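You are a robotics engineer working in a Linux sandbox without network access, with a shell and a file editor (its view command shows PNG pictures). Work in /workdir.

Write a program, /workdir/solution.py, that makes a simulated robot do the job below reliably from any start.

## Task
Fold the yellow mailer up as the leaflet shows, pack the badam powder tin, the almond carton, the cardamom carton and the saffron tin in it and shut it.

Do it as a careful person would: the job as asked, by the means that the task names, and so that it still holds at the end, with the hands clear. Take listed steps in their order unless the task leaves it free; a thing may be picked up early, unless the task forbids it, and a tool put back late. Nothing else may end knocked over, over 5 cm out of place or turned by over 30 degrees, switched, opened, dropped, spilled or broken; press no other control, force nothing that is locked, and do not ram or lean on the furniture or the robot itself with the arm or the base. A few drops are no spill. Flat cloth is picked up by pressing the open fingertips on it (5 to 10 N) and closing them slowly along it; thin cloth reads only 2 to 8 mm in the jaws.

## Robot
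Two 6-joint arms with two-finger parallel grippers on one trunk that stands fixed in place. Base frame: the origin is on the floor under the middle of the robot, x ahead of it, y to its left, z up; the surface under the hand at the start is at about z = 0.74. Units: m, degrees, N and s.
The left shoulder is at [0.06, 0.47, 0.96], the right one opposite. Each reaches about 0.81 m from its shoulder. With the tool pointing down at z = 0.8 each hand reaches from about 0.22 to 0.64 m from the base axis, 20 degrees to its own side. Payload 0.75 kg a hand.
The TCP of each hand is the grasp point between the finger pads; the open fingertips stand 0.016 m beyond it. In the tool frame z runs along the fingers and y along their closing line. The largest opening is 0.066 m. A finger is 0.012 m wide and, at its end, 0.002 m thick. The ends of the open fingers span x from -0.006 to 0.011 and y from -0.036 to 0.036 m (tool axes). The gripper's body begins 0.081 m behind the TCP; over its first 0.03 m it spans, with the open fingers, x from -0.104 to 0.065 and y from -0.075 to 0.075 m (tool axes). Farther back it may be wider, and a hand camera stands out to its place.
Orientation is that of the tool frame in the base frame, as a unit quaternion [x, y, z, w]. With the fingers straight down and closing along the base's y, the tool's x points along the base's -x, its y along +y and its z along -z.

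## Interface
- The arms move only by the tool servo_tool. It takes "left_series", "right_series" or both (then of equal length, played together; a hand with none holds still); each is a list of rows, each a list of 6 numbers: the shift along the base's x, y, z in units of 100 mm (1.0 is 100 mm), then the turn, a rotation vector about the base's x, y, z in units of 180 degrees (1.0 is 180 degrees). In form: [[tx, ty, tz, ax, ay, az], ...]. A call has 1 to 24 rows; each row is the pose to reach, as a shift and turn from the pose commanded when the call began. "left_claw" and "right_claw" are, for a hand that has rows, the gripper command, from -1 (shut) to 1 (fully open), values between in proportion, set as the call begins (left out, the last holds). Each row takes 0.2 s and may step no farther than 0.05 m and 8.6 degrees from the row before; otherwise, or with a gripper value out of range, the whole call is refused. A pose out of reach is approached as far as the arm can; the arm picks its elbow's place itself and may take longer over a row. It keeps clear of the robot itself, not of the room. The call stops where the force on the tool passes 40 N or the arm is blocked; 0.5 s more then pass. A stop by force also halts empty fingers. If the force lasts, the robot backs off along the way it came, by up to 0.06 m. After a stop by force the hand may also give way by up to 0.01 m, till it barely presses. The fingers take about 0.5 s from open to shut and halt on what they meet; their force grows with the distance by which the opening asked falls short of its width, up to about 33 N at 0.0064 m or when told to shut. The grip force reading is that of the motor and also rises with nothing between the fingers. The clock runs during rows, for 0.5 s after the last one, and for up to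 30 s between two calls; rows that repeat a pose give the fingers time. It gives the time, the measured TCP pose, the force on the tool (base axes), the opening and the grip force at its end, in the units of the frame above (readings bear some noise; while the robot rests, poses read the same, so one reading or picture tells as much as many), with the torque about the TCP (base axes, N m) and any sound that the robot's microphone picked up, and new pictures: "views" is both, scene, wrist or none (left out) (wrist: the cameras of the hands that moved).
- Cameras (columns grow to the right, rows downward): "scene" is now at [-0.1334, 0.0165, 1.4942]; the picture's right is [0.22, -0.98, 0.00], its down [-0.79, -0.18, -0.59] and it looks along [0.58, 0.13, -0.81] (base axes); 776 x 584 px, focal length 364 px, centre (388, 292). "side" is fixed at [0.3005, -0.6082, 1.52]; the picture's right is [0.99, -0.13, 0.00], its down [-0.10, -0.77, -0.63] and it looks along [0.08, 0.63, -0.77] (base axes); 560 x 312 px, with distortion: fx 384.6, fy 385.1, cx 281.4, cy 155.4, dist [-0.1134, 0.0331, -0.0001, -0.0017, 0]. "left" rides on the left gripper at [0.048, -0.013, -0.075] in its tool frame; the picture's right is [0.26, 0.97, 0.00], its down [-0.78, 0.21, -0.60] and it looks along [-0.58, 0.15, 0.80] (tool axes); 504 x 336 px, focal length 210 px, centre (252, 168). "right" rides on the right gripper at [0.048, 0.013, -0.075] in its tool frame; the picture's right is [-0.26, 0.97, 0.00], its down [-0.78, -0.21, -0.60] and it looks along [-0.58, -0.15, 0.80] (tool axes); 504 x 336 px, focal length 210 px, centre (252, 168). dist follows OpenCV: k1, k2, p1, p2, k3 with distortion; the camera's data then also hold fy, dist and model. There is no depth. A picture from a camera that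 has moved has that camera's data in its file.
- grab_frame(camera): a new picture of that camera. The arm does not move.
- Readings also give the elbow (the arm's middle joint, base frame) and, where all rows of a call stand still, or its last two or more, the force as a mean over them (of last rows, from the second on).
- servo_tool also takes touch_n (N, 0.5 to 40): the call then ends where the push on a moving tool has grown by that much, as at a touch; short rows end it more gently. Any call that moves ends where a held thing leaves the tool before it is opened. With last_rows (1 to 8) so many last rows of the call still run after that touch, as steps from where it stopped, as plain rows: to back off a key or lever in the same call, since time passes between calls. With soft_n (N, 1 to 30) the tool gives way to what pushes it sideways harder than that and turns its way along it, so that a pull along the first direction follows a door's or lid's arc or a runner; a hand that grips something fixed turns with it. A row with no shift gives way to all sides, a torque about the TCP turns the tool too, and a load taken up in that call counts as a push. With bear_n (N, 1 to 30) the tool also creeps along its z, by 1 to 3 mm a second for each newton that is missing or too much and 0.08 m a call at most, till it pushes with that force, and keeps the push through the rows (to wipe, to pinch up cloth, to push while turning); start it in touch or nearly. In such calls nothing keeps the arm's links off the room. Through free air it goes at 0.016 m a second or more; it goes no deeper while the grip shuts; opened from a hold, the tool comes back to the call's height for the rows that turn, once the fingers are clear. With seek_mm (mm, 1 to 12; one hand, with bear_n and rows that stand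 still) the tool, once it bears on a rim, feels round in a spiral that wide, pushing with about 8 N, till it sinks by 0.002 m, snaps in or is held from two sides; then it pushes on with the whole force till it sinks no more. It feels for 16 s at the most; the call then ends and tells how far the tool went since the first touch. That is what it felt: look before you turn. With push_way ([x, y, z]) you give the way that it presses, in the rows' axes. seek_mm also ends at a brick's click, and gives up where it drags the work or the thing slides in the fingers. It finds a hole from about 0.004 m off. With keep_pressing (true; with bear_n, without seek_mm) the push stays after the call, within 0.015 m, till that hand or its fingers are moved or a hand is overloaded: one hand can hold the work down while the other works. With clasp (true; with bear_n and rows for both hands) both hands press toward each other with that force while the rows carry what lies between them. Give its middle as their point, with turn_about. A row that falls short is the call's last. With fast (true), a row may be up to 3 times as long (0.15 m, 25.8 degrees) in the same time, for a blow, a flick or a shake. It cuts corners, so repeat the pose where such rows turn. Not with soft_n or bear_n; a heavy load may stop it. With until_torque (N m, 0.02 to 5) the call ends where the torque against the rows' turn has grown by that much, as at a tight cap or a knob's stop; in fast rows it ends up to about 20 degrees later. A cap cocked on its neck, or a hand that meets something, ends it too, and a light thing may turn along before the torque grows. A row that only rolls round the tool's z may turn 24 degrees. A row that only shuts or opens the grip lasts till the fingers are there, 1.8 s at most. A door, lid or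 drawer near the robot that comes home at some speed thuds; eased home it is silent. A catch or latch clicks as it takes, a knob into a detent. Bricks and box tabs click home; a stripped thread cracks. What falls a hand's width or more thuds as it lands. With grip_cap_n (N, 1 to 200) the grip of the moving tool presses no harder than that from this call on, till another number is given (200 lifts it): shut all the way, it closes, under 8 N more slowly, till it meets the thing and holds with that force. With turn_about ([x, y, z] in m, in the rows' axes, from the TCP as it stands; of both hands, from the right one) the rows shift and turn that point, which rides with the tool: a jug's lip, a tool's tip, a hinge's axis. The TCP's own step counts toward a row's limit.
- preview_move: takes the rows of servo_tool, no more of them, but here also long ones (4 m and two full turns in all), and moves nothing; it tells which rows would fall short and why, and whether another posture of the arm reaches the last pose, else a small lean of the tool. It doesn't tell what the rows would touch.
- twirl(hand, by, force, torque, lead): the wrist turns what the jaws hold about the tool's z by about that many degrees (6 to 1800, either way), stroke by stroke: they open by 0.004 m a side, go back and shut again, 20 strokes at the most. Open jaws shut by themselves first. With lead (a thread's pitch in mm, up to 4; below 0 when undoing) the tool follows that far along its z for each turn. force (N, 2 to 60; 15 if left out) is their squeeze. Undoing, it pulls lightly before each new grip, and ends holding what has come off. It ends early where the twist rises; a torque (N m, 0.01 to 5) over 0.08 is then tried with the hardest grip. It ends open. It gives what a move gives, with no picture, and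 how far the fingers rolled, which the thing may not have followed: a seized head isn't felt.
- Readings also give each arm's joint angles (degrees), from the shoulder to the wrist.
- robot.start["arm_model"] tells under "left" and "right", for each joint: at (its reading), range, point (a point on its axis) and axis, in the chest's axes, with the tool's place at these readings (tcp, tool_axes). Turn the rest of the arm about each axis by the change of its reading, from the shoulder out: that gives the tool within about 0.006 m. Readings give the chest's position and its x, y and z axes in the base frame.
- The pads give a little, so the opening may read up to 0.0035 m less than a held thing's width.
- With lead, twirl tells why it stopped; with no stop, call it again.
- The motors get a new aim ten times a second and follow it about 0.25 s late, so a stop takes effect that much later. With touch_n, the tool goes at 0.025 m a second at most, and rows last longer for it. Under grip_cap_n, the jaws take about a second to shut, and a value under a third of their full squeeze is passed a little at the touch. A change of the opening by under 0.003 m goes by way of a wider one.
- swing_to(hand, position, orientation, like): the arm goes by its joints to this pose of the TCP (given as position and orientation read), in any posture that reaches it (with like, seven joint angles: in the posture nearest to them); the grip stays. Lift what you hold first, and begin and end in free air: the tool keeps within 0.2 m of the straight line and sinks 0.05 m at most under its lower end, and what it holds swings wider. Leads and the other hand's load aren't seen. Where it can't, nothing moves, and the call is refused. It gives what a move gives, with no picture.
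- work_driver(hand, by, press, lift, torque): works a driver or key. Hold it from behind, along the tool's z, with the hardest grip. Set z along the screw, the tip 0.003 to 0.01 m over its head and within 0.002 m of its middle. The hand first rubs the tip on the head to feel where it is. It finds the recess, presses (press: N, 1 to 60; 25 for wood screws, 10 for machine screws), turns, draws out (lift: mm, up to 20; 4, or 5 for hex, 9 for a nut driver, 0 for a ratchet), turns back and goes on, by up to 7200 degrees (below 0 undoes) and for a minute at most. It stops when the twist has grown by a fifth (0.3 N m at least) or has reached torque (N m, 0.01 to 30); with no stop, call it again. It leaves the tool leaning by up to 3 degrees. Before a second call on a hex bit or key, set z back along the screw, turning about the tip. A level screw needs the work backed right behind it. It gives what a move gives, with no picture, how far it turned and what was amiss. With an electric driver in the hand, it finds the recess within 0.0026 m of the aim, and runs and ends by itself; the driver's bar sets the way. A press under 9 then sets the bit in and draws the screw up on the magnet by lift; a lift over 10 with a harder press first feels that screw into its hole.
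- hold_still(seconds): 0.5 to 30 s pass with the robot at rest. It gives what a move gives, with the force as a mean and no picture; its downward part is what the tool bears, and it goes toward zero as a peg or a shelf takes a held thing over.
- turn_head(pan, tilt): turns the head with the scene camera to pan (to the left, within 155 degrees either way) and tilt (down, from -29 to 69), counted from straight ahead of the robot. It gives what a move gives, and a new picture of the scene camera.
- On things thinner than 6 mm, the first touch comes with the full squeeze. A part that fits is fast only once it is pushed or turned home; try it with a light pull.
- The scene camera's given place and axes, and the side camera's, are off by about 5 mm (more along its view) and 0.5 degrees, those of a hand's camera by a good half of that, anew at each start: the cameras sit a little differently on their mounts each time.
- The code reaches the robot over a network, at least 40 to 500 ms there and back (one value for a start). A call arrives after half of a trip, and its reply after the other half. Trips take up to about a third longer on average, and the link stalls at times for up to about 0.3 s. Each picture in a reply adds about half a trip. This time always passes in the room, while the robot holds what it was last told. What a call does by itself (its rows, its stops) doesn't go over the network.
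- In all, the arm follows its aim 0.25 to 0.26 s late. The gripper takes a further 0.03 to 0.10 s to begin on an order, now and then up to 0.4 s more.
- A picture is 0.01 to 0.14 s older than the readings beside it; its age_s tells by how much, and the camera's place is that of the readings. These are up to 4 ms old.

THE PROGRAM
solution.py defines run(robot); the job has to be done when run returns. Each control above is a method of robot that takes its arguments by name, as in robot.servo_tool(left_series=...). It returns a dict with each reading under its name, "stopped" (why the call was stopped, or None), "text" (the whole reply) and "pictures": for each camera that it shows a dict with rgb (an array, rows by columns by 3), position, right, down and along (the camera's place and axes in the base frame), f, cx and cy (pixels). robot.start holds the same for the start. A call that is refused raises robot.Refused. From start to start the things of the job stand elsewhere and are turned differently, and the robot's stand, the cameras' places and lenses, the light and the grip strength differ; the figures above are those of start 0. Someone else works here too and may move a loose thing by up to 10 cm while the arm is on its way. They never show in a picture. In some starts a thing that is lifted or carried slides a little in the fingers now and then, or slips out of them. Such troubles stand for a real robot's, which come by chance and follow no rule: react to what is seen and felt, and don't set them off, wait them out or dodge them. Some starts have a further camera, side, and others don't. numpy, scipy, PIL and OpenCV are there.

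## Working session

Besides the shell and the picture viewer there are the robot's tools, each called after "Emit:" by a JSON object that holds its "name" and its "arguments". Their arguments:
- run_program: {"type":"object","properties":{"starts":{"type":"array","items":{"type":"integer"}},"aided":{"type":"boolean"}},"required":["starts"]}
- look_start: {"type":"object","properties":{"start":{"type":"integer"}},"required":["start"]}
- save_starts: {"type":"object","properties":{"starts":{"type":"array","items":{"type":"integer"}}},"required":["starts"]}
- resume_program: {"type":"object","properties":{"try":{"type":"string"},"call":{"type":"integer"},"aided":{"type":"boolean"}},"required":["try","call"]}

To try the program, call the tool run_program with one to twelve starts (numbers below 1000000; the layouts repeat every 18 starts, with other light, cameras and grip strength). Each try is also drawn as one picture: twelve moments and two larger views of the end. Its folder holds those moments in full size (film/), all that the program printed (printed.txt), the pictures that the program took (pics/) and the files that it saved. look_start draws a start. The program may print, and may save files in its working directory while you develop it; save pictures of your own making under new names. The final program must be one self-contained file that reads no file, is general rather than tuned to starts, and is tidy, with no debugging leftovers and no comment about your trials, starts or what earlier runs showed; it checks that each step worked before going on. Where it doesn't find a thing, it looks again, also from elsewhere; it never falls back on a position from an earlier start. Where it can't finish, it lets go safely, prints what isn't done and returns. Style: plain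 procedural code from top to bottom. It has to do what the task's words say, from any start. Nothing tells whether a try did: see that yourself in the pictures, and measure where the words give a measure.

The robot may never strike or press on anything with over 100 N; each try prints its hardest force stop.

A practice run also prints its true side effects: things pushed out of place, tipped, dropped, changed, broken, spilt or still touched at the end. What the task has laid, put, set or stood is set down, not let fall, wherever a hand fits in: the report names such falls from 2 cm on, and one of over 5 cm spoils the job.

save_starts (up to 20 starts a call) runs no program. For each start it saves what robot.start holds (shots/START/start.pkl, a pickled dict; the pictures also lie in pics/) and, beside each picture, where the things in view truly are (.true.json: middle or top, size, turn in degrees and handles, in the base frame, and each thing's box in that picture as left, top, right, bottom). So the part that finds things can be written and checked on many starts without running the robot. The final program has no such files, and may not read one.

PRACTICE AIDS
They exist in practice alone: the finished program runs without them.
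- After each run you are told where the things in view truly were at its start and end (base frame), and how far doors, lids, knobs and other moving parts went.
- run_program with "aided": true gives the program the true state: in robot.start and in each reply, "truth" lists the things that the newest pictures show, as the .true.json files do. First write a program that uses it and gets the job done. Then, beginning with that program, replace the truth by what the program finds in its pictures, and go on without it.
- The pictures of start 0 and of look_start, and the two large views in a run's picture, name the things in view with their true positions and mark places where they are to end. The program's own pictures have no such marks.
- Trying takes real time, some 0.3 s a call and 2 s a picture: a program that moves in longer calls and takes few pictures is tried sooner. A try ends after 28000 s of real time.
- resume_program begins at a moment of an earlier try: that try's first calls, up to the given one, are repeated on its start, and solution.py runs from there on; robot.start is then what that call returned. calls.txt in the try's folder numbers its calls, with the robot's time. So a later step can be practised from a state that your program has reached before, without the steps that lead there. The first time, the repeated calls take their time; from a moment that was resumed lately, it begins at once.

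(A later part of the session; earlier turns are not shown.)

View /workdir/work/a.png

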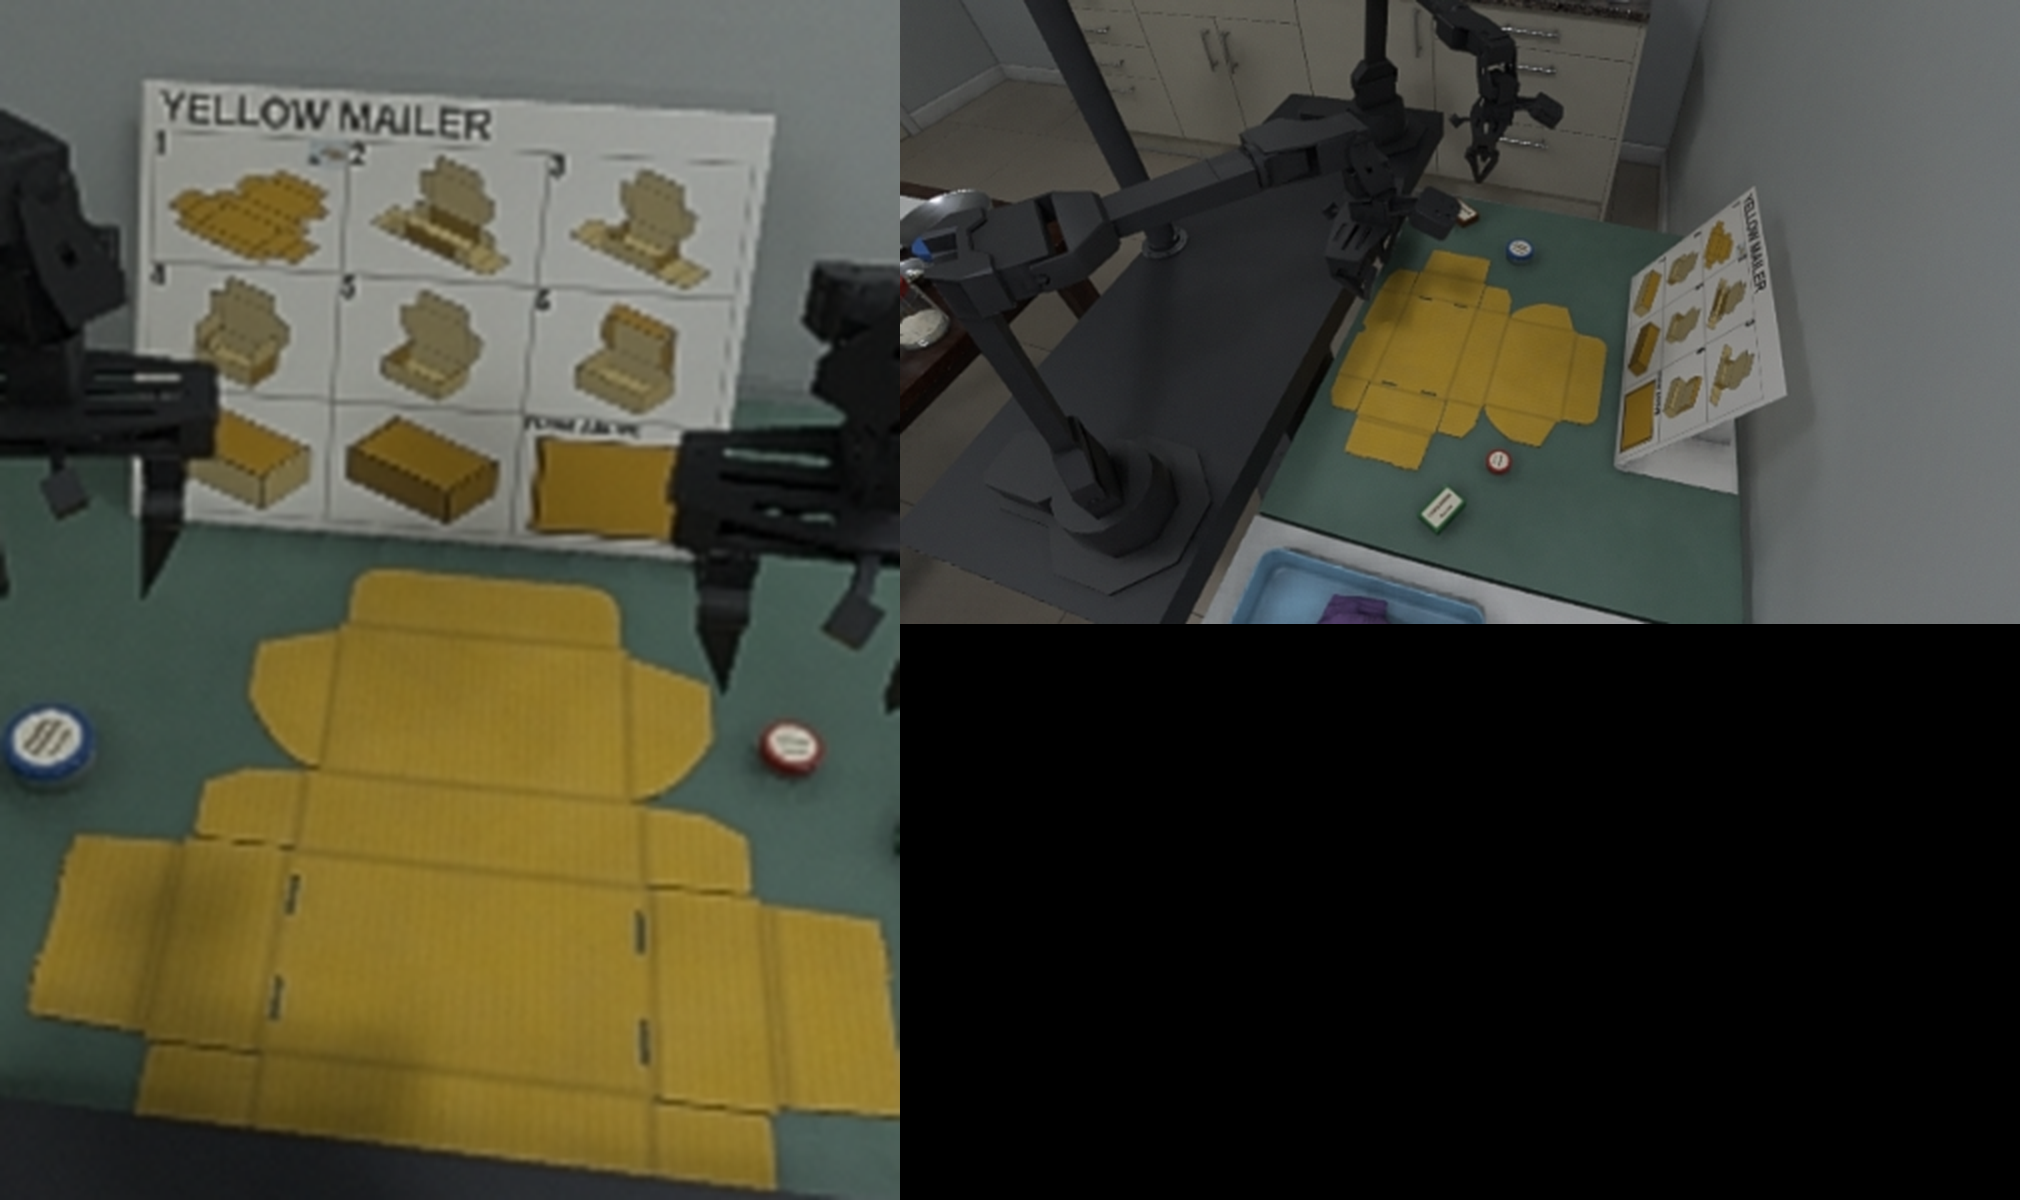

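```bash
cd /workdir; cat > work/lib0.py <<'E'
import numpy as np, cv2, pickle, json
from scipy.spatial.transform import Rotation as Rot
np.set_printoptions(precision=4,suppress=True,linewidth=200)
S={}
DOWN=np.diag([-1.,1,-1])
def rx(a): return Rot.from_euler('x',a,degrees=True).as_matrix()
def ry(a): return Rot.from_euler('y',a,degrees=True).as_matrix()
def rz(a): return Rot.from_euler('z',a,degrees=True).as_matrix()
def init(robot):
    S['robot']=robot;S['last']=robot.start
    S['cmd']={h:read(h) for h in('left','right')}
def read(h):
    r=S['last'];return np.array(r[h+'_position']),Rot.from_quat(r[h+'_orientation']).as_matrix()
def move(step=0.04,turn=8,hold=1,**kw):
    T={h:kw.pop(h) for h in('left','right') if h in kw}
    n=1
    for h,(p,R) in T.items():
        p0,R0=S['cmd'][h]
        n=max(n,int(np.ceil(np.linalg.norm(np.array(p)-p0)/step)),int(np.ceil(np.degrees(Rot.from_matrix(R@R0.T).magnitude())/turn)))
    k=int(np.ceil((n+hold)/24))
    D={h:(np.array(p)-S['cmd'][h][0],Rot.from_matrix(R@S['cmd'][h][1].T).as_rotvec()) for h,(p,R) in T.items()}
    m=int(np.ceil(n/k))
    for j in range(k):
        a={}
        for h,(d,w) in D.items():
            rows=[list(map(float,np.r_[d*10,w/np.pi]*(i+1)/m/k)) for i in range(m)]
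            if j==k-1: rows+=[rows[-1]]*hold
            a[h+'_series']=rows[:24]
        kk=dict(kw)
        if j<k-1: kk.pop('views',None)
        S['last']=S['robot'].servo_tool(**a,**kk)
        if S['last']['stopped']: print('STOPPED',S['last']['stopped'])
    for h,(p,R) in T.items(): S['cmd'][h]=(np.array(p,float),R)
    return S['last']
def show(h):
    p,R=read(h);pc,Rc=S['cmd'][h];r=S['last']
    print(h,'p',p,'err',(p-pc)*1000,'rot',np.degrees(Rot.from_matrix(R@Rc.T).as_rotvec()),'F',r[h+'_wrist_force'],'q',r[h+'_joint angles'],'w',r[h+'_gripper_width'])
E
cat work/lib0.py > solution.py; cat >> solution.py <<'E'
def run(robot):
    init(robot)
    print([k for k in dir(robot) if not k.startswith('_')])
    print(robot.start.keys())
    r=move(left=([0.35,0.35,1.0],DOWN),right=([0.35,-0.35,1.0],DOWN),views='scene')
    print(r['text']);print(r.keys())
    R=rz(15)@ry(-25)
    for y in (0.07,-0.04,-0.15):
        for x,z in((0.66,0.93),(0.61,0.85)):
            move(right=([x,y,z],R),views='wrist');show('right')
    move(right=([0.55,-0.04,0.95],R),views='wrist');show('right')
    for x,y in((0.5,-0.03),(0.3,-0.03),(0.3,-0.17),(0.45,-0.14)):
        move(right=([x,y,0.87],ry(20)),views='wrist');show('right')
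    robot.grab_frame(camera='side')
    print(json.dumps(S['last'].get('truth')))
E
```

```text
(no output)
```

Emit:
{"name": "run_program", "arguments": {"starts": [1], "aided": true}}

```text
start 1: the program ran to its end; ended at 19 s after 13 calls; force stops 0; side effects: none; picture: runs/003_start1/film.png
truly, at the start (base frame, m): yellow mailer middle [0.33, -0.029, 0.741], turned -90.0 degrees; badam powder tin middle [0.447, 0.238, 0.753], turned -17.0 degrees; yellow mailer inside top [0.334, -0.029, 0.743], turned -90.0 degrees; almond carton middle [0.295, 0.334, 0.75], turned -36.0 degrees; cardamom carton middle [0.445, -0.321, 0.749], turned 63.0 degrees; saffron tin middle [0.508, -0.227, 0.748], turned -90.0 degrees; yellow mailer left inner wall middle [0.331, 0.18, 0.741], turned to 0.0 degrees (shut 90.0, open 0.0); yellow mailer left wall top middle [0.331, 0.146, 0.741], turned to 0.0 degrees (shut 90.0, open 0.0); yellow mailer left outer wall middle [0.331, 0.111, 0.741], turned to 0.0 degrees (shut 90.0, open 0.0); yellow mailer left back ear middle [0.428, 0.105, 0.741], turned to 0.0 degrees (shut 90.0, open 0.0); yellow mailer right outer wall middle [0.33, -0.169, 0.741], turned to 0.0 degrees (shut 90.0, open 0.0); yellow mailer right wall top middle [0.33, -0.204, 0.741], turned to 0.0 degrees (shut 90.0, open 0.0); yellow mailer left front ear middle [0.234, 0.106, 0.741], turned to -0.0 degrees (shut 90.0, open 0.0); yellow mailer right front ear middle [0.233, -0.164, 0.741], turned to -0.0 degrees (shut 90.0, open 0.0); yellow mailer left lid wing middle [0.527, 0.091, 0.741], turned to 0.0 degrees (shut 90.0, open 0.0); yellow mailer right inner wall middle [0.33, -0.238, 0.741], turned to 0.0 degrees (shut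 90.0, open 0.0)
truly, at the end (base frame, m): yellow mailer middle [0.33, -0.029, 0.741], turned -90.0 degrees; badam powder tin middle [0.447, 0.238, 0.753], turned -17.0 degrees; yellow mailer inside top [0.334, -0.029, 0.743], turned -90.0 degrees; almond carton middle [0.295, 0.334, 0.75], turned -36.0 degrees; cardamom carton middle [0.445, -0.321, 0.749], turned 63.0 degrees; saffron tin middle [0.508, -0.227, 0.748], turned -90.0 degrees; yellow mailer right inner wall middle [0.33, -0.238, 0.741], turned to 0.0 degrees (shut 90.0, open 0.0); yellow mailer right front ear middle [0.233, -0.164, 0.741], turned to -0.0 degrees (shut 90.0, open 0.0); yellow mailer right wall top middle [0.33, -0.204, 0.741], turned to 0.0 degrees (shut 90.0, open 0.0); yellow mailer right outer wall middle [0.33, -0.169, 0.741], turned to 0.0 degrees (shut 90.0, open 0.0); yellow mailer left inner wall middle [0.331, 0.18, 0.741], turned to 0.0 degrees (shut 90.0, open 0.0); yellow mailer right back ear middle [0.427, -0.164, 0.741], turned to 0.0 degrees (shut 90.0, open 0.0); yellow mailer left wall top middle [0.331, 0.146, 0.741], turned to 0.0 degrees (shut 90.0, open 0.0); yellow mailer front wall middle [0.233, -0.029, 0.741], turned to 0.0 degrees (shut 90.0, open 0.0); yellow mailer left outer wall middle [0.331, 0.111, 0.741], turned to 0.0 degrees (shut 90.0, open 0.0); purple t-shirt middle [0.403, -0.573, 0.77], its own corners (two of the hem, then the upper outer ends) [[0.396, -0.517, 0.745], [0.382, -0.543, 0.746], [0.419, -0.65, 0.745], [0.343, -0.495, 0.745]], the middle of its top edge [0.461, -0.535, 0.754], 25% lying open
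truly, parts that move: yellow mailer left inner wall turns from 90 (shut) to 0 (open) degrees: 0 at the start, 0 to 0 on the way, 0 at the end; yellow mailer left wall top turns from 90 (shut) to 0 (open) degrees: 0 at the start, 0 to 0 on the way, 0 at the end; yellow mailer left outer wall turns from 90 (shut) to 0 (open) degrees: 0 at the start, 0 to 0 on the way, 0 at the end; yellow mailer left back ear turns from 90 (shut) to 0 (open) degrees: 0 at the start, 0 to 0 on the way, 0 at the end; yellow mailer right outer wall turns from 90 (shut) to 0 (open) degrees: 0 at the start, 0 to 0 on the way, 0 at the end; yellow mailer right wall top turns from 90 (shut) to 0 (open) degrees: 0 at the start, 0 to 0 on the way, 0 at the end; yellow mailer left front ear turns from 90 (shut) to 0 (open) degrees: -0 at the start, -0 to -0 on the way, -0 at the end; yellow mailer right front ear turns from 90 (shut) to 0 (open) degrees: -0 at the start, -0 to -0 on the way, -0 at the end
74, 0.76]}, {"name": "cardamom carton", "centre": [0.445, -0.321, 0.749], "size": [0.062, 0.04, 0.018], "yaw": 63.0, "tilt": 0, "foot_top_z": [0.74, 0.758]}, {"name": "saffron tin", "centre": [0.508, -0.227, 0.748], "size": [0.038, 0.038, 0.017], "yaw": -90.0, "tilt": 0, "foot_top_z": [0.74, 0.757]}, {"name": "yellow mailer right inner wall", "centre": [0.33, -0.238, 0.741], "handles": [[0.33, -0.261, 0.741]], "moves": "turns", "axis": [-1.0, 0.0, 0.0], "pivot": [0.33, -0.207, 0.741], "now": 0.0, "shut_open": [90.0, 0.0]}, {"name": "yellow mailer right front ear", "centre": [0.233, -0.164, 0.741], "handles": [[0.237, -0.188, 0.741]], "moves": "turns", "axis": [-1.0, 0.0, 0.0], "pivot": [0.231, -0.134, 0.741], "now": -0.0, "shut_open": [90.0, 0.0]}, {"name": "yellow mailer right wall top", "centre":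 [0.33, -0.204, 0.741], "moves": "turns", "axis": [-1.0, 0.0, 0.0], "pivot": [0.33, -0.2, 0.741], "now": 0.0, "shut_open": [90.0, 0.0]}, {"name": "yellow mailer right outer wall", "centre": [0.33, -0.169, 0.741], "moves": "turns", "axis": [-1.0, 0.0, 0.0], "pivot": [0.33, -0.137, 0.741], "now": 0.0, "shut_open": [90.0, 0.0]}, {"name": "yellow mailer left inner wall", "centre": [0.331, 0.18, 0.741], "handles": [[0.331, 0.203, 0.741]], "moves": "turns", "axis": [1.0, 0.0, 0.0], "pivot": [0.331, 0.149, 0.741], "now": 0.0, "shut_open": [90.0, 0.0]}, {"name": "yellow mailer right back ear", "centre": [0.427, -0.164, 0.741], "handles": [[0.423, -0.189, 0.741]], "moves": "turns", "axis": [-1.0, 0.0, 0.0], "pivot": [0.429, -0.134, 0.741], "now": 0.0, "shut_open": [90.0, 0.0]}, {"name": "yellow mailer left wall top", "centre": [0.331, 0.146, 0.741], "moves": "turns", "axis": [1.0, 0.0, 0.0], "pivot": [0.331, 0.142, 0.741], "now": 0.0, "shut_open": [90.0, 0.0]}, {"name": "yellow mailer front wall", "centre": [0.233, -0.029, 0.741], "moves": "turns", "axis": [0.0, 1.0, 0.0], "pivot": [0.264, -0.029, 0.741], "now": 0.0, "shut_open": [90.0, 0.0]}, {"name": "yellow mailer left outer wall", "centre": [0.331, 0.111, 0.741], "moves": "turns", "axis": [1.0, 0.0, 0.0], "pivot": [0.331, 0.079, 0.741], "now": 0.0, "shut_open": [90.0, 0.0]}, {"name": "purple t-shirt", "centre": [0.403, -0.573, 0.77], "corners": [[0.514, -0.541, 0.767], [0.403, -0.462, 0.748], [0.267, -0.571, 0.746], [0.378, -0.703, 0.753]], "top_z": 0.823, "own_corners": [[0.396, -0.517, 0.745], [0.382, -0.543, 0.746], [0.419, -0.65, 0.745], [0.343, -0.495, 0.745]], "lies_open": 0.25, "neck": [0.461, -0.535, 0.754]}]
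```

```bash
cd /workdir/runs/003_start1; ls . pics film | head -70 | tr '\n' ' '; cut -c1-260 printed.txt | head -50; cut -c1-200 calls.txt | head -5; cat > /workdir/work/mont.py <<'E'
import sys
from PIL import Image
# usage: mont.py out cols scale rot files...
out,cols,sc,rot=sys.argv[1],int(sys.argv[2]),float(sys.argv[3]),int(sys.argv[4])
ims=[Image.open(f).convert('RGB').rotate(rot,expand=True) for f in sys.argv[5:]]
ims=[i.resize((int(i.width*sc),int(i.height*sc)),Image.LANCZOS) for i in ims]
w=max(i.width for i in ims);h=max(i.height for i in ims)
W=Image.new('RGB',(w*cols,h*((len(ims)+cols-1)//cols)))
for k,i in enumerate(ims):W.paste(i,(k%cols*w,k//cols*h))
W.save(out)
E
python3 /workdir/work/mont.py /workdir/work/a.png 3 1.2 180 $(ls pics/*right.png | sed -n 2,10p)
```

```text
.: calls.txt film film.png pics printed.txt solution.py  film: 00_0s.png 01_0s.png 02_2s.png 03_2s.png 04_2s.png 05_8s.png 06_8s.png 07_15s.png 08_15s.png 09_15s.png 10_19s.png 11_19s.png  pics: 000_left.json 000_left.png 000_right.json 000_right.png 000_scene.json 000_scene.png 000_side.json 000_side.png 001_scene.json 001_scene.png 002_right.json 002_right.png 003_right.json 003_right.png 004_right.json 004_right.png 005_right.json 005_right.png 007_right.json 007_right.png 008_right.json 008_right.png 009_right.json 009_right.png 010_right.json 010_right.png 012_right.json 012_right.png 013_right.json 013_right.png 014_right.json 014_right.png 015_side.json 015_side.png ['Refused', 'start']
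dict_keys(['stopped', 'text', 'clock', 'left_position', 'left_orientation', 'left_wrist_force', 'left_moment', 'left_gripper_width', 'left_gripper_force', 'left_joint angles', 'left_elbow', 'right_position', 'right_orientation', 'right_wrist_force', 'right_mom
clock: 1.8
left_position: [0.3502, 0.3495, 0.9999]
left_orientation: [-0.001, 1.0, 0.0, -0.005]
left_wrist_force: [10.8, -5.7, 2.0]
left_moment: [0.15, 0.18, 0.02]
left_gripper_width: 0.0661
left_gripper_force: 0.1
left_joint angles: [22.4, -6.9, 0.0, 109.5, 0.3, 77.9, 22.4]
left_elbow: [0.0798, 0.4617, 1.2659]
right_position: [0.3505, -0.3488, 0.9997]
right_orientation: [-0.003, 1.0, 0.0, -0.006]
right_wrist_force: [10.8, 5.0, 4.4]
right_moment: [-0.21, 0.36, 0.0]
right_gripper_width: 0.0659
right_gripper_force: 0.1
right_joint angles: [22.5, -6.7, 0.0, 109.3, 0.3, 78.1, 22.1]
right_elbow: [0.0799, -0.462, 1.2653]
left joints allow a turn about the tool's z of: [190.0, -150.0]
right joints allow a turn about the tool's z of: [150.0, -190.0]
chest position: [0.0001, -0.0001, 0.96]
chest axes: [[1.0, 0.0, 0.0], [0.0, 1.0, 0.0], [0.0, 0.0, 1.0]]
head pan, tilt: [7.3, 48.4]
dict_keys(['stopped', 'text', 'clock', 'left_position', 'left_orientation', 'left_wrist_force', 'left_moment', 'left_gripper_width', 'left_gripper_force', 'left_joint angles', 'left_elbow', 'right_position', 'right_orientation', 'right_wrist_force', 'right_mom
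right p [ 0.4268 -0.2467  0.9822] err [-233.2 -316.7   52.2] rot [  14.7466 -115.7517   -4.0479] F [-21.9, -10.8, -5.9] q [26.0, 42.0, 0.0, 48.9, 14.2, 125.2, 29.7] w 0.0659
right p [ 0.3756 -0.2464  0.895 ] err [-234.4 -316.4   45. ] rot [  14.0964 -114.4215   -3.3386] F [17.5, 8.1, -2.5] q [28.6, 36.9, 0.0, 75.9, 13.6, 104.9, 27.2] w 0.0659
right p [ 0.425  -0.3539  0.9724] err [-235.  -313.9   42.4] rot [  14.5349 -113.7794   -3.853 ] F [-3.8, 0.6, -7.8] q [15.0, 33.6, 0.0, 66.4, 5.8, 120.0, 15.3] w 0.0659
right p [ 0.3735 -0.356   0.897 ] err [-236.5 -316.    47. ] rot [  14.4961 -114.5147   -3.7949] F [14.6, 4.2, -1.5] q [16.5, 28.7, 0.0, 90.1, 5.9, 100.7, 14.9] w 0.0659
right p [ 0.4261 -0.4619  0.9822] err [-233.9 -311.9   52.2] rot [  15.0427 -115.2655   -4.446 ] F [-13.8, -0.3, -5.4] q [2.7, 28.8, 0.0, 72.1, -2.9, 118.0, 1.3] w 0.0659
right p [ 0.3737 -0.4646  0.8981] err [-236.3 -314.6   48.1] rot [  15.0311 -114.3795   -4.3843] F [15.3, 0.2, -2.6] q [2.6, 25.6, 0.0, 95.1, -2.6, 99.0, 2.1] w 0.0659
right p [ 0.3155 -0.3554  0.9968] err [-234.5 -315.4   46.8] rot [  14.6144 -114.389    -3.7804] F [-1.0, -1.8, -7.4] q [19.0, 11.6, 0.0, 96.2, 7.9, 111.3, 18.5] w 0.0659
right p [ 0.2676 -0.3449  0.9268] err [-232.4 -314.9   56.8] rot [ -13.7252 -117.1518    7.8781] F [3.0, 1.9, 2.1] q [15.0, 33.7, 0.0, 103.7, 23.3, 121.7, 27.2] w 0.0659
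right p [ 0.0696 -0.3435  0.9273] err [-230.4 -313.5   57.3] rot [ -14.1839 -116.2953    8.2242] F [14.5, 2.1, -5.8] q [27.8, 14.6, 0.0, 145.8, 33.0, 99.2, 22.7] w 0.0659
right p [ 0.0689 -0.3443  0.9279] err [-231.1 -174.3   57.9] rot [ -13.8958 -116.4195    7.475 ] F [11.0, 7.3, -1.2] q [27.7, 14.2, 0.0, 146.1, 32.9, 99.1, 22.1] w 0.0659
right p [ 0.2127 -0.3156  0.9286] err [-237.3 -175.6   58.6] rot [ -13.9095 -116.1534    8.1743] F [-10.1, -3.0, 1.7] q [21.4, 28.8, 0.0, 114.5, 29.2, 115.5, 29.0] w 0.0659
[{"name": "yellow mailer", "centre": [0.33, -0.029, 0.741], "size": [0.216, 0.133, 0.003], "yaw": -90.0, "tilt": 0, "foot_top_z": [0.74, 0.743]}, {"name": "badam powder tin", "centre": [0.447, 0.238, 0.753], "size": [0.056, 0.056, 0.026], "yaw": -17.0, "tilt":
1 1.8 s servo_tool
2 3.6 s servo_tool
3 5.0 s servo_tool
4 6.6 s servo_tool
5 8.0 s servo_tool
```

View /workdir/work/a.png

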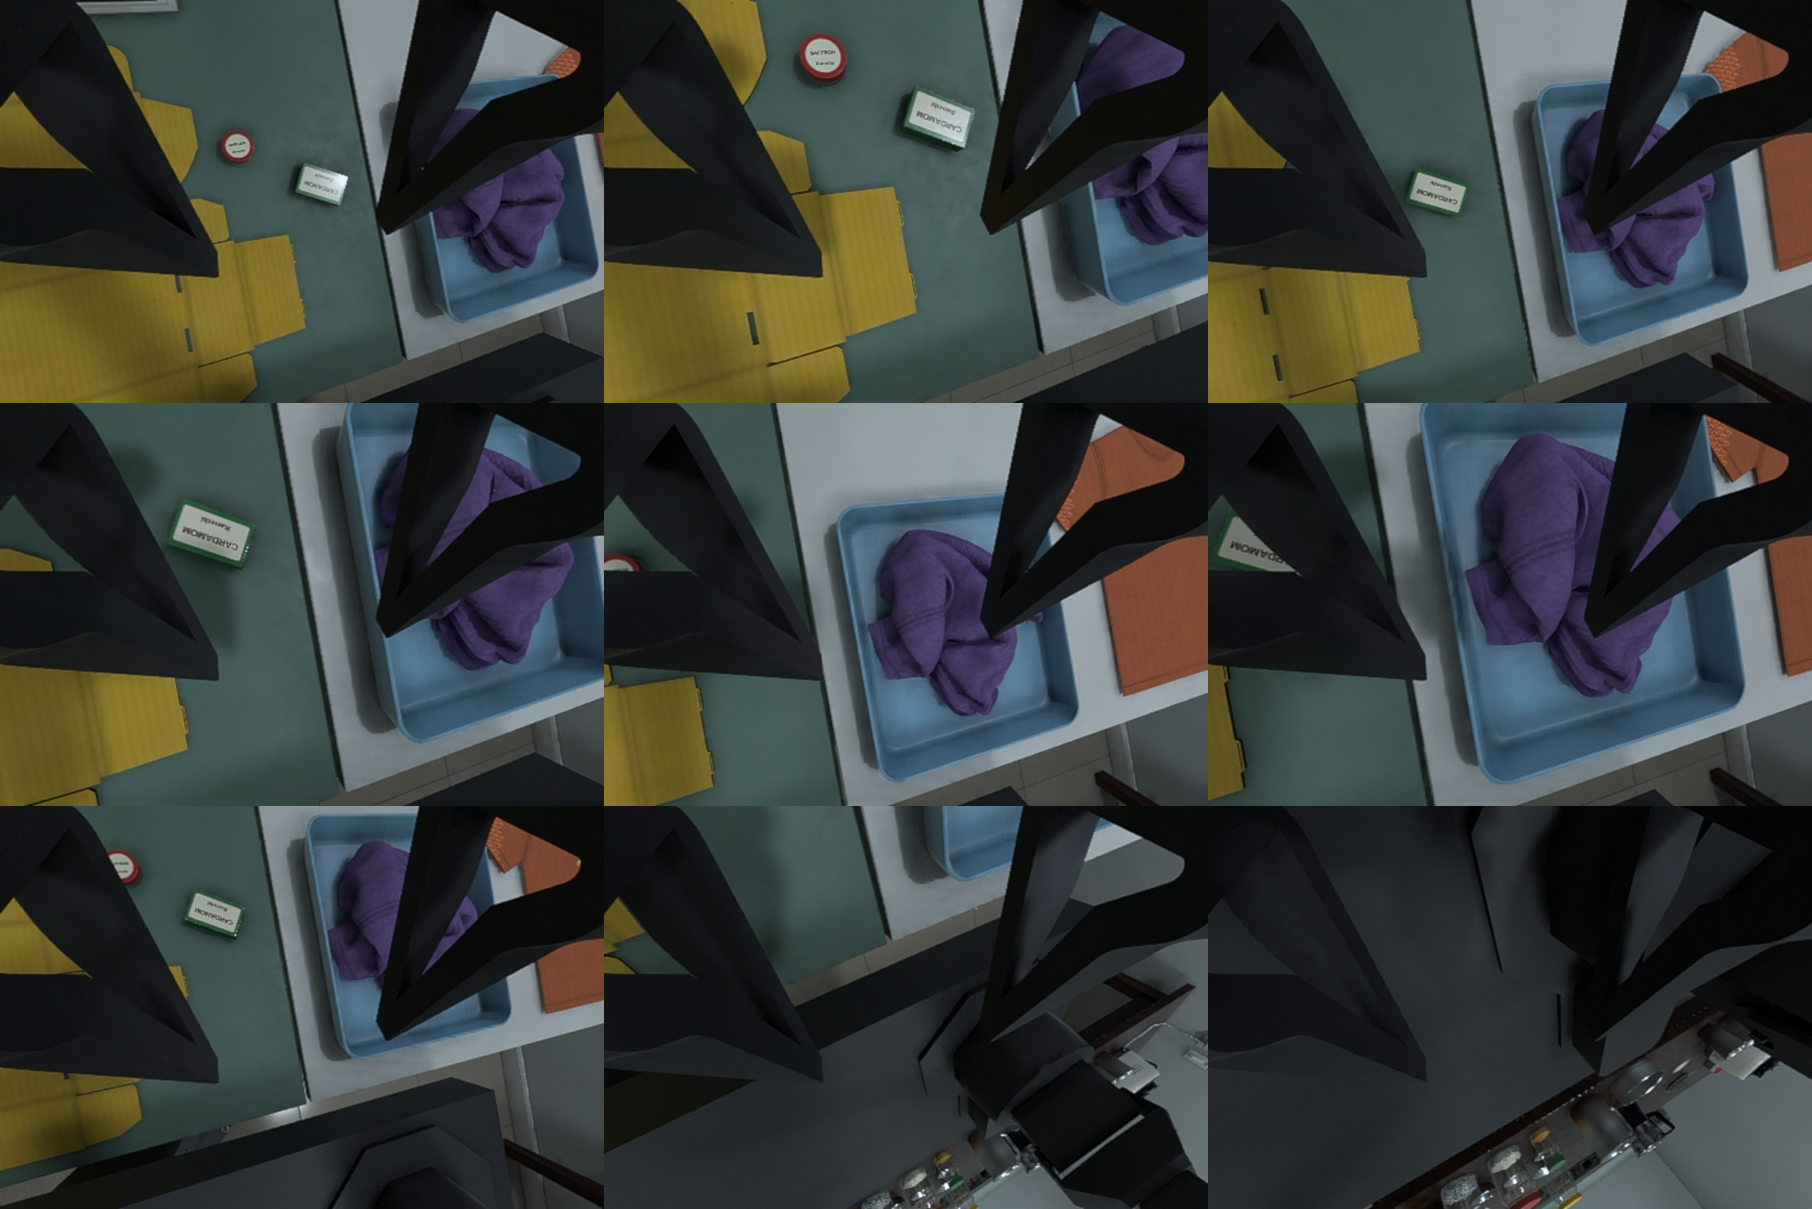

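```bash
cd /workdir; cat work/lib0.py > solution.py; cat >> solution.py <<'E'
def run(robot):
    init(robot)
    r=move(left=([0.35,0.35,1.0],DOWN),right=([0.35,-0.3,1.0],DOWN),views='scene')
    R=rz(15)@ry(-25)@DOWN
    for y in (0.05,-0.04,-0.15):
        for x,z in((0.66,0.96),(0.61,0.86)):
            move(right=([x,y,z],R),views='wrist');show('right')
    move(right=([0.55,-0.04,0.95],R),views='wrist');show('right')
    for x,y in((0.55,-0.03),(0.33,-0.03),(0.33,-0.17),(0.5,-0.14)):
        move(right=([x,y,0.87],ry(20)@DOWN),views='wrist');show('right')
    print(list(S['last'].keys()))
    move(right=([0.45,-0.1,1.0],DOWN))
    r=robot.preview_move(right_series=[[1,0,0,0,0,0],[3,1,0,0,0,0]]);print(r)
    r=robot.servo_tool(right_series=[[0.3*i,0.2*i,0.2*i,0,0,0] for i in range(1,10)]);print(r['stopped'],r['text'][:300],r['text'][-500:])
E
```

```text
(no output)
```

Emit:
{"name": "run_program", "arguments": {"starts": [1]}}

```text
start 1: the program ran to its end; ended at 24 s after 15 calls; force stops 0; side effects: none; picture: runs/004_start1/film.png
truly, at the start (base frame, m): yellow mailer middle [0.33, -0.029, 0.741], turned -90.0 degrees; badam powder tin middle [0.447, 0.238, 0.753], turned -17.0 degrees; yellow mailer inside top [0.334, -0.029, 0.743], turned -90.0 degrees; almond carton middle [0.295, 0.334, 0.75], turned -36.0 degrees; cardamom carton middle [0.445, -0.321, 0.749], turned 63.0 degrees; saffron tin middle [0.508, -0.227, 0.748], turned -90.0 degrees; yellow mailer left inner wall middle [0.331, 0.18, 0.741], turned to 0.0 degrees (shut 90.0, open 0.0); yellow mailer left wall top middle [0.331, 0.146, 0.741], turned to 0.0 degrees (shut 90.0, open 0.0); yellow mailer left outer wall middle [0.331, 0.111, 0.741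], turned to 0.0 degrees (shut 90.0, open 0.0); yellow mailer left back ear middle [0.428, 0.105, 0.741], turned to 0.0 degrees (shut 90.0, open 0.0); yellow mailer right outer wall middle [0.33, -0.169, 0.741], turned to 0.0 degrees (shut 90.0, open 0.0); yellow mailer right wall top middle [0.33, -0.204, 0.741], turned to 0.0 degrees (shut 90.0, open 0.0); yellow mailer left front ear middle [0.234, 0.106, 0.741], turned to -0.0 degrees (shut 90.0, open 0.0); yellow mailer right front ear middle [0.233, -0.164, 0.741], turned to -0.0 degrees (shut 90.0, open 0.0); yellow mailer left lid wing middle [0.527, 0.091, 0.741], turned to 0.0 degrees (shut 90.0, open 0.0); yellow mailer right inner wall middle [0.33, -0.238, 0.741], turned to 0.0 degrees (shut 90.0, open 0.0)
truly, at the end (base frame, m): yellow mailer middle [0.33, -0.029, 0.741], turned -90.0 degrees; badam powder tin middle [0.447, 0.238, 0.753], turned -17.0 degrees; yellow mailer inside top [0.334, -0.029, 0.743], turned -90.0 degrees; almond carton middle [0.295, 0.334, 0.75], turned -36.0 degrees; cardamom carton middle [0.445, -0.321, 0.749], turned 63.0 degrees; saffron tin middle [0.508, -0.227, 0.748], turned -90.0 degrees; yellow mailer left inner wall middle [0.331, 0.18, 0.741], turned to 0.0 degrees (shut 90.0, open 0.0); yellow mailer left wall top middle [0.331, 0.146, 0.741], turned to 0.0 degrees (shut 90.0, open 0.0); yellow mailer left outer wall middle [0.331, 0.111, 0.741], turned to 0.0 degrees (shut 90.0, open 0.0); yellow mailer right back ear middle [0.427, -0.164, 0.741], turned to 0.0 degrees (shut 90.0, open 0.0); yellow mailer right lid wing middle [0.526, -0.15, 0.741], turned to 0.0 degrees (shut 90.0, open 0.0); yellow mailer left back ear middle [0.428, 0.105, 0.741], turned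 to 0.0 degrees (shut 90.0, open 0.0); yellow mailer right outer wall middle [0.33, -0.169, 0.741], turned to 0.0 degrees (shut 90.0, open 0.0); yellow mailer right wall top middle [0.33, -0.204, 0.741], turned to 0.0 degrees (shut 90.0, open 0.0); yellow mailer left front ear middle [0.234, 0.106, 0.741], turned to -0.0 degrees (shut 90.0, open 0.0); yellow mailer back wall middle [0.429, -0.029, 0.741], turned to -0.0 degrees (shut 90.0, open 0.0)
truly, parts that move: yellow mailer left inner wall turns from 90 (shut) to 0 (open) degrees: 0 at the start, 0 to 0 on the way, 0 at the end; yellow mailer left wall top turns from 90 (shut) to 0 (open) degrees: 0 at the start, 0 to 0 on the way, 0 at the end; yellow mailer left outer wall turns from 90 (shut) to 0 (open) degrees: 0 at the start, 0 to 0 on the way, 0 at the end; yellow mailer left back ear turns from 90 (shut) to 0 (open) degrees: 0 at the start, 0 to 0 on the way, 0 at the end; yellow mailer right outer wall turns from 90 (shut) to 0 (open) degrees: 0 at the start, 0 to 0 on the way, 0 at the end; yellow mailer right wall top turns from 90 (shut) to 0 (open) degrees: 0 at the start, 0 to 0 on the way, 0 at the end; yellow mailer left front ear turns from 90 (shut) to 0 (open) degrees: -0 at the start, -0 to -0 on the way, -0 at the end; yellow mailer right front ear turns from 90 (shut) to 0 (open) degrees: -0 at the start, -0 to -0 on the way, -0 at the end
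5.6, -2.4] q [24.7, 21.4, 0.0, 100.7, -3.8, 44.1, 17.7] w 0.0659
right p [ 0.4304 -0.1745  0.9504] err [-119.6 -134.5    0.4] rot [-2.0134 10.8454 -5.4301] F [-1.3, -3.2, -7.2] q [41.6, 16.9, 0.0, 89.7, -8.1, 61.6, 35.1] w 0.0659
right p [ 0.4302 -0.1647  0.8852] err [-119.8 -134.7   15.2] rot [-3.0829  9.094  -4.9316] F [-20.7, -12.5, -2.0] q [33.3, 48.7, 0.0, 51.7, 15.5, 104.5, 39.5] w 0.0659
right p [ 0.2127 -0.1637  0.8827] err [-117.3 -133.7   12.7] rot [-4.0291  9.7048 -5.0013] F [10.0, 10.2, -2.4] q [51.0, 18.7, 0.0, 105.6, 22.2, 77.7, 47.8] w 0.0659
right p [ 0.2097 -0.3027  0.8878] err [-120.3 -132.7   17.8] rot [-3.258   9.7056 -5.2543] F [8.7, 7.7, -0.4] q [34.4, 2.7, 0.0, 128.0, 16.1, 75.5, 32.4] w 0.0659
right p [ 0.3805 -0.2726  0.8895] err [-119.5 -132.6   19.5] rot [-2.6927  9.2333 -5.3539] F [-14.4, -6.1, -1.1] q [25.4, 28.1, 0.0, 88.2, 11.8, 90.6, 28.5] w 0.0659
['stopped', 'text', 'clock', 'left_position', 'left_orientation', 'left_wrist_force', 'left_moment', 'left_gripper_width', 'left_gripper_force', 'left_joint angles', 'left_elbow', 'right_position', 'right_orientation', 'right_wrist_force', 'right_moment', 'right_gripper_width', 'right_gripper_force', 'right_joint angles', 'right_elbow', "right joints allow a turn about the tool's z of", 'chest position', 'chest axes', 'head pan, tilt', 'pictures']
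{'stopped': None, 'text': 'right hand would fall short: row 2 (row 2: the arm is stretched; short by 0.143 m and 0.0 degrees; no clear posture reaches the last pose from here)', 'right hand would fall short': 'row 2 (row 2: the arm is stretched; short by 0.143 m and 0.0 degrees; no clear posture reaches the last pose from here)', 'pictures': {}}
None clock: 24.1
left_position: [0.3491, 0.3504, 1.0005]
left_orientation: [-0.002, 1.0, -0.002, -0.004]
left_wrist_force: [4.9, -1.3, 0.1]
left_moment: [0.06, 0.04, 0.04]
left_gripper_width: 0.0661
left_gripper_force: 0.0
left_joint angles: [22.3, -7.3, 0.0, 109.8, 0.4, 77.8, 22.3]
left_elbow: [0.0805,  
right_gripper_width: 0.0659
right_gripper_force: 0.1
right_joint angles: [37.2, 43.3, 0.0, 19.2, 6.2, 126.1, 46.1]
right_elbow: [0.2587, -0.317, 1.1357]
right hand out of reach, approached as far as the arm can: row 4 (row 4: joint 5 at its end (1 is at the shoulder); short by 0.023 m and 0.0 degrees)
right joints allow a turn about the tool's z of: [120.0, -220.0]
chest position: [0.0001, -0.0001, 0.96]
chest axes: [[1.0, 0.0, 0.0], [0.0, 1.0, 0.0], [0.0, 0.0, 1.0]]
head pan, tilt: [7.3, 48.4]
```

```bash
cd /workdir; cat > work/kin.py <<'E'
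import pickle,numpy as np
from scipy.spatial.transform import Rotation as Rot
np.set_printoptions(precision=4,suppress=True,linewidth=200)
def fk(m,q):
    R=np.eye(3);t=np.zeros(3);pts=[];ax=[]
    for i in range(7):
        a=np.array(m['axis'][i]);p=np.array(m['point'][i])
        pts.append(R@p+t);ax.append(R@a)
        if np.linalg.norm(a)<.5: continue
        r=Rot.from_rotvec(a/np.linalg.norm(a)*np.radians(q[i]-m['at'][i])).as_matrix()
        t=t+R@(p-r@p);R=R@r
    return R@np.array(m['tcp'])+t,R@np.array(m['tool_axes']).T,np.array(pts),np.array(ax)
for s in (0,5):
  st=pickle.load(open(f'shots/{s}/start.pkl','rb'))
  for h in('left','right'):
    p,R,pts,ax=fk(st['arm_model'][h],[0,0,0,90,0,0,0])
    print(h,p,R.round(3).tolist());print(np.c_[pts,ax])
E
python3 work/kin.py
```

```text
left [0.6194 0.4699 0.3001] [[0.001, 0.0, 1.0], [-0.001, 1.0, -0.0], [-1.0, -0.001, 0.001]]
[[ 0.06    0.47   -0.048   0.      0.     -1.    ]
 [ 0.06    0.47    0.     -0.      1.      0.    ]
 [ 0.06    0.47    0.      0.      0.      0.    ]
 [ 0.1196  0.4699  0.3    -0.      1.      0.    ]
 [ 0.3195  0.47    0.3    -1.      0.      0.    ]
 [ 0.4196  0.47    0.3     0.0001  1.      0.    ]
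 [ 0.5244  0.47    0.3    -1.      0.0001 -0.0001]]
right [ 0.6193 -0.4699  0.3   ] [[0.001, -0.0, 1.0], [0.001, 1.0, 0.0], [-1.0, 0.001, 0.001]]
[[ 0.06   -0.47   -0.0481  0.      0.      1.    ]
 [ 0.06   -0.47    0.      0.      1.      0.    ]
 [ 0.06   -0.47    0.      0.      0.      0.    ]
 [ 0.1195 -0.47    0.3     0.      1.      0.    ]
 [ 0.3196 -0.47    0.3     1.      0.     -0.    ]
 [ 0.4196 -0.47    0.3    -0.0001  1.      0.0001]
 [ 0.5243 -0.47    0.2999  1.      0.     -0.0001]]
left [0.6194 0.4701 0.3002] [[0.001, -0.0, 1.0], [-0.001, 1.0, 0.0], [-1.0, -0.001, 0.001]]
[[ 0.06    0.47   -0.0481  0.      0.     -1.    ]
 [ 0.06    0.47    0.      0.      1.      0.    ]
 [ 0.06    0.47    0.      0.      0.      0.    ]
 [ 0.1196  0.47    0.3     0.      1.      0.    ]
 [ 0.3196  0.47    0.3    -1.      0.     -0.    ]
 [ 0.4196  0.47    0.3001 -0.0001  1.      0.    ]
 [ 0.5244  0.47    0.3001 -1.     -0.0001  0.    ]]
right [ 0.6193 -0.4701  0.3001] [[0.001, 0.0, 1.0], [0.001, 1.0, -0.0], [-1.0, 0.001, 0.001]]
[[ 0.06   -0.47   -0.048   0.      0.      1.    ]
 [ 0.06   -0.47    0.      0.      1.      0.    ]
 [ 0.06   -0.47    0.      0.      0.      0.    ]
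 [ 0.1196 -0.47    0.3     0.      1.      0.    ]
 [ 0.3195 -0.47    0.3     1.     -0.      0.0001]
 [ 0.4196 -0.47    0.3001 -0.      1.      0.0001]
 [ 0.5243 -0.4701  0.3001  1.     -0.0001  0.0001]]
```

```bash
cd /workdir; cat >> work/lib0.py <<'E'
SIDE={'left':1,'right':-1}
UP=np.hypot(.0596,.3);UA=np.arctan2(.0596,.3)
def ik(h,p,R):
    s=SIDE[h];w=np.array(p)-.1998*R[:,2]-[.06,.47*s,.96]
    az=np.arctan2(w[1],w[0]);r=np.hypot(w[0],w[1]);d=np.hypot(r,w[2])
    if d>UP+.3: return None
    a=np.arccos((UP**2+d*d-.09)/(2*UP*d));b=np.arccos((.09+d*d-UP**2)/(.6*d));e=np.arctan2(w[2],r)
    q2=np.pi/2-(e+a)-UA;pitch=b-e
    q4=np.pi/2+pitch-q2
    M=(rz(np.degrees(az))@ry(np.degrees(pitch))).T@R@ry(90).T
    x1,y,x2=Rot.from_matrix(M).as_euler('XYX')
    return np.degrees([-s*az,q2,0,q4,-s*x1,y,-s*x2])
E
cat work/lib0.py > work/t.py; cat >> work/t.py <<'E'
print(ik('right',[0.3166, -0.1592, 1.0335],DOWN),ik('left',[0.3787, 0.1773, 0.9903],DOWN))
for t in (-25,-45,-60,-80):
  for y in (0.0,-0.04,-0.15):
    for x,z in((0.64,0.96),(0.6,0.86)):
        print(t,x,y,z,ik('right',[x,y,z],rz(25)@ry(t)@DOWN))
E
python3 work/t.py
```

```text
[50.4565  8.5207  0.     84.2608  0.     87.2185 50.4565] [42.5649 15.1524  0.     83.2605  0.     81.5871 42.5649]
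-25 0.64 0.0 0.96 None
-25 0.6 0.0 0.86 None
-25 0.64 -0.04 0.96 None
-25 0.6 -0.04 0.86 None
-25 0.64 -0.15 0.96 None
-25 0.6 -0.15 0.86 [31.5268 45.682   0.     60.9505 -3.6736 48.5684  8.3527]
-45 0.64 0.0 0.96 None
-45 0.6 0.0 0.86 [ 44.884   59.0279   0.      42.9    -23.451   37.1802  33.412 ]
-45 0.64 -0.04 0.96 [ 39.3281  58.0634   0.      25.5897 -12.6682  52.9334  17.9533]
-45 0.6 -0.04 0.86 [ 41.9512  51.2043   0.      58.3141 -25.0811  29.1006  34.4048]
-45 0.64 -0.15 0.96 [29.9386 36.9954  0.     65.0216 -6.374  33.2522  8.8334]
-45 0.6 -0.15 0.86 [ 32.2865  38.147    0.      83.5964 -21.1085  14.4199  25.6658]
-60 0.64 0.0 0.96 [ 43.1627  55.4581   0.      38.5769 -31.4806  31.1275  36.9775]
-60 0.6 0.0 0.86 [ 46.0057  54.6054   0.      60.0771 -69.3962  19.3689  79.1404]
-60 0.64 -0.04 0.96 [ 40.1414  46.9487   0.      54.8503 -35.3835  22.9953  40.8816]
-60 0.6 -0.04 0.86 [ 42.9642  48.8948   0.      71.6414 -87.4076  15.5081  96.5181]
-60 0.64 -0.15 0.96 [ 30.2583  33.2331   0.      80.006  -33.6651   8.2317  36.0266]
-60 0.6 -0.15 0.86 [  32.7927   38.0537    0.       93.6523 -149.2751   13.2871  153.8679]
-80 0.64 0.0 0.96 [  43.9228   52.6881    0.       56.7322 -114.5647   20.5575  119.4274]
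-80 0.6 0.0 0.86 [  46.9262   57.8185    0.       67.7828 -136.7295   32.4455  145.5336]
-80 0.64 -0.04 0.96 [  40.8107   46.7031    0.       68.4816 -132.524    21.3506  137.3728]
-80 0.6 -0.04 0.86 [  43.8012   53.0744    0.       78.1982 -146.7691   35.3915  155.2771]
-80 0.64 -0.15 0.96 [  30.5256   35.4761    0.       90.2145 -167.5873   26.1776  169.789 ]
-80 0.6 -0.15 0.86 [  33.2192   44.0742    0.       98.8589 -168.1856   43.4435  172.8013]
```

```bash
cd /workdir; cat work/lib0.py > solution.py; cat >> solution.py <<'E'
def run(robot):
    init(robot)
    r=move(left=([0.35,0.35,1.0],DOWN),right=([0.4,-0.25,1.0],DOWN))
    R=rz(20)@ry(-60)@DOWN
    move(right=([0.58,-0.15,1.0],R))
    for y in (-0.13,-0.04,0.0):
        for x,z in((0.64,1.03),(0.64,0.95),(0.61,0.89)):
            move(right=([x,y,z],R),views='wrist')
    move(right=([0.45,-0.15,0.95],DOWN));show('right')
    for x,y in((0.42,-0.04),(0.3,-0.03),(0.3,-0.17),(0.45,-0.14)):
        move(right=([x,y,0.87],DOWN),views='wrist')
    show('right')
E
```

```text
(no output)
```

Emit:
{"name": "run_program", "arguments": {"starts": [1], "aided": true}}

```text
start 1: the program ran to its end; ended at 25 s after 16 calls; force stops 0; side effects: none; picture: runs/005_start1/film.png
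truly, at the start (base frame, m): yellow mailer middle [0.33, -0.029, 0.741], turned -90.0 degrees; badam powder tin middle [0.447, 0.238, 0.753], turned -17.0 degrees; yellow mailer inside top [0.334, -0.029, 0.743], turned -90.0 degrees; almond carton middle [0.295, 0.334, 0.75], turned -36.0 degrees; cardamom carton middle [0.445, -0.321, 0.749], turned 63.0 degrees; saffron tin middle [0.508, -0.227, 0.748], turned -90.0 degrees; yellow mailer left inner wall middle [0.331, 0.18, 0.741], turned to 0.0 degrees (shut 90.0, open 0.0); yellow mailer left wall top middle [0.331, 0.146, 0.741], turned to 0.0 degrees (shut 90.0, open 0.0); yellow mailer left outer wall middle [0.331, 0.111, 0.741], turned to 0.0 degrees (shut 90.0, open 0.0); yellow mailer left back ear middle [0.428, 0.105, 0.741], turned to 0.0 degrees (shut 90.0, open 0.0); yellow mailer right outer wall middle [0.33, -0.169, 0.741], turned to 0.0 degrees (shut 90.0, open 0.0); yellow mailer right wall top middle [0.33, -0.204, 0.741], turned to 0.0 degrees (shut 90.0, open 0.0); yellow mailer left front ear middle [0.234, 0.106, 0.741], turned to -0.0 degrees (shut 90.0, open 0.0); yellow mailer right front ear middle [0.233, -0.164, 0.741], turned to -0.0 degrees (shut 90.0, open 0.0); yellow mailer left lid wing middle [0.527, 0.091, 0.741], turned to 0.0 degrees (shut 90.0, open 0.0); yellow mailer right inner wall middle [0.33, -0.238, 0.741], turned to 0.0 degrees (shut 90.0, open 0.0)
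truly, at the end (base frame, m): yellow mailer middle [0.33, -0.029, 0.741], turned -90.0 degrees; badam powder tin middle [0.447, 0.238, 0.753], turned -17.0 degrees; yellow mailer inside top [0.334, -0.029, 0.743], turned -90.0 degrees; almond carton middle [0.295, 0.334, 0.75], turned -36.0 degrees; cardamom carton middle [0.445, -0.321, 0.749], turned 63.0 degrees; saffron tin middle [0.508, -0.227, 0.748], turned -90.0 degrees; yellow mailer right back ear middle [0.427, -0.164, 0.741], turned to 0.0 degrees (shut 90.0, open 0.0); yellow mailer right lid wing middle [0.526, -0.15, 0.741], turned to 0.0 degrees (shut 90.0, open 0.0); yellow mailer back wall middle [0.429, -0.029, 0.741], turned to -0.0 degrees (shut 90.0, open 0.0); yellow mailer right outer wall middle [0.33, -0.169, 0.741], turned to 0.0 degrees (shut 90.0, open 0.0); yellow mailer right wall top middle [0.33, -0.204, 0.741], turned to 0.0 degrees (shut 90.0, open 0.0); yellow mailer lid middle [0.525, -0.03, 0.741], turned to -0.0 degrees (shut 90.0, open 0.0); yellow mailer right inner wall middle [0.33, -0.238, 0.741], turned to 0.0 degrees (shut 90.0, open 0.0); yellow mailer tuck flap middle [0.618, -0.03, 0.741], turned to -0.0 degrees (shut 90.0, open 0.0); yellow mailer right front ear middle [0.233, -0.164, 0.741], turned to -0.0 degrees (shut 90.0, open 0.0); yellow mailer front wall middle [0.233, -0.029, 0.741], turned to 0.0 degrees (shut 90.0, open 0.0)
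truly, parts that move: yellow mailer left inner wall turns from 90 (shut) to 0 (open) degrees: 0 at the start, 0 to 0 on the way, 0 at the end; yellow mailer left wall top turns from 90 (shut) to 0 (open) degrees: 0 at the start, 0 to 0 on the way, 0 at the end; yellow mailer left outer wall turns from 90 (shut) to 0 (open) degrees: 0 at the start, 0 to 0 on the way, 0 at the end; yellow mailer left back ear turns from 90 (shut) to 0 (open) degrees: 0 at the start, 0 to 0 on the way, 0 at the end; yellow mailer right outer wall turns from 90 (shut) to 0 (open) degrees: 0 at the start, 0 to 0 on the way, 0 at the end; yellow mailer right wall top turns from 90 (shut) to 0 (open) degrees: 0 at the start, 0 to 0 on the way, 0 at the end; yellow mailer left front ear turns from 90 (shut) to 0 (open) degrees: -0 at the start, -0 to -0 on the way, -0 at the end; yellow mailer right front ear turns from 90 (shut) to 0 (open) degrees: -0 at the start, -0 to -0 on the way, -0 at the end
right p [ 0.4493 -0.1512  0.9322] err [ -0.7  -1.2 -17.8] rot [-0.5729  0.6875  0.2292] F [14.9, 11.7, 0.2] q [39.3, 32.3, 0.0, 67.3, 0.0, 81.4, 39.0] w 0.0659
right p [ 0.4453 -0.1443  0.8641] err [-4.7 -4.3 -5.9] rot [ 0.2292 -0.2292  0.1146] F [-13.6, -11.0, -0.8] q [40.2, 35.5, 0.0, 75.1, 0.0, 69.1, 40.0] w 0.0659
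```

```bash
cd /workdir; D=$(ls -d runs/* | tail -1); python3 work/mont.py work/a.png 3 1.3 180 $(ls $D/pics/*right.png | sed -n 2,10p)
```

```text
(no output)
```

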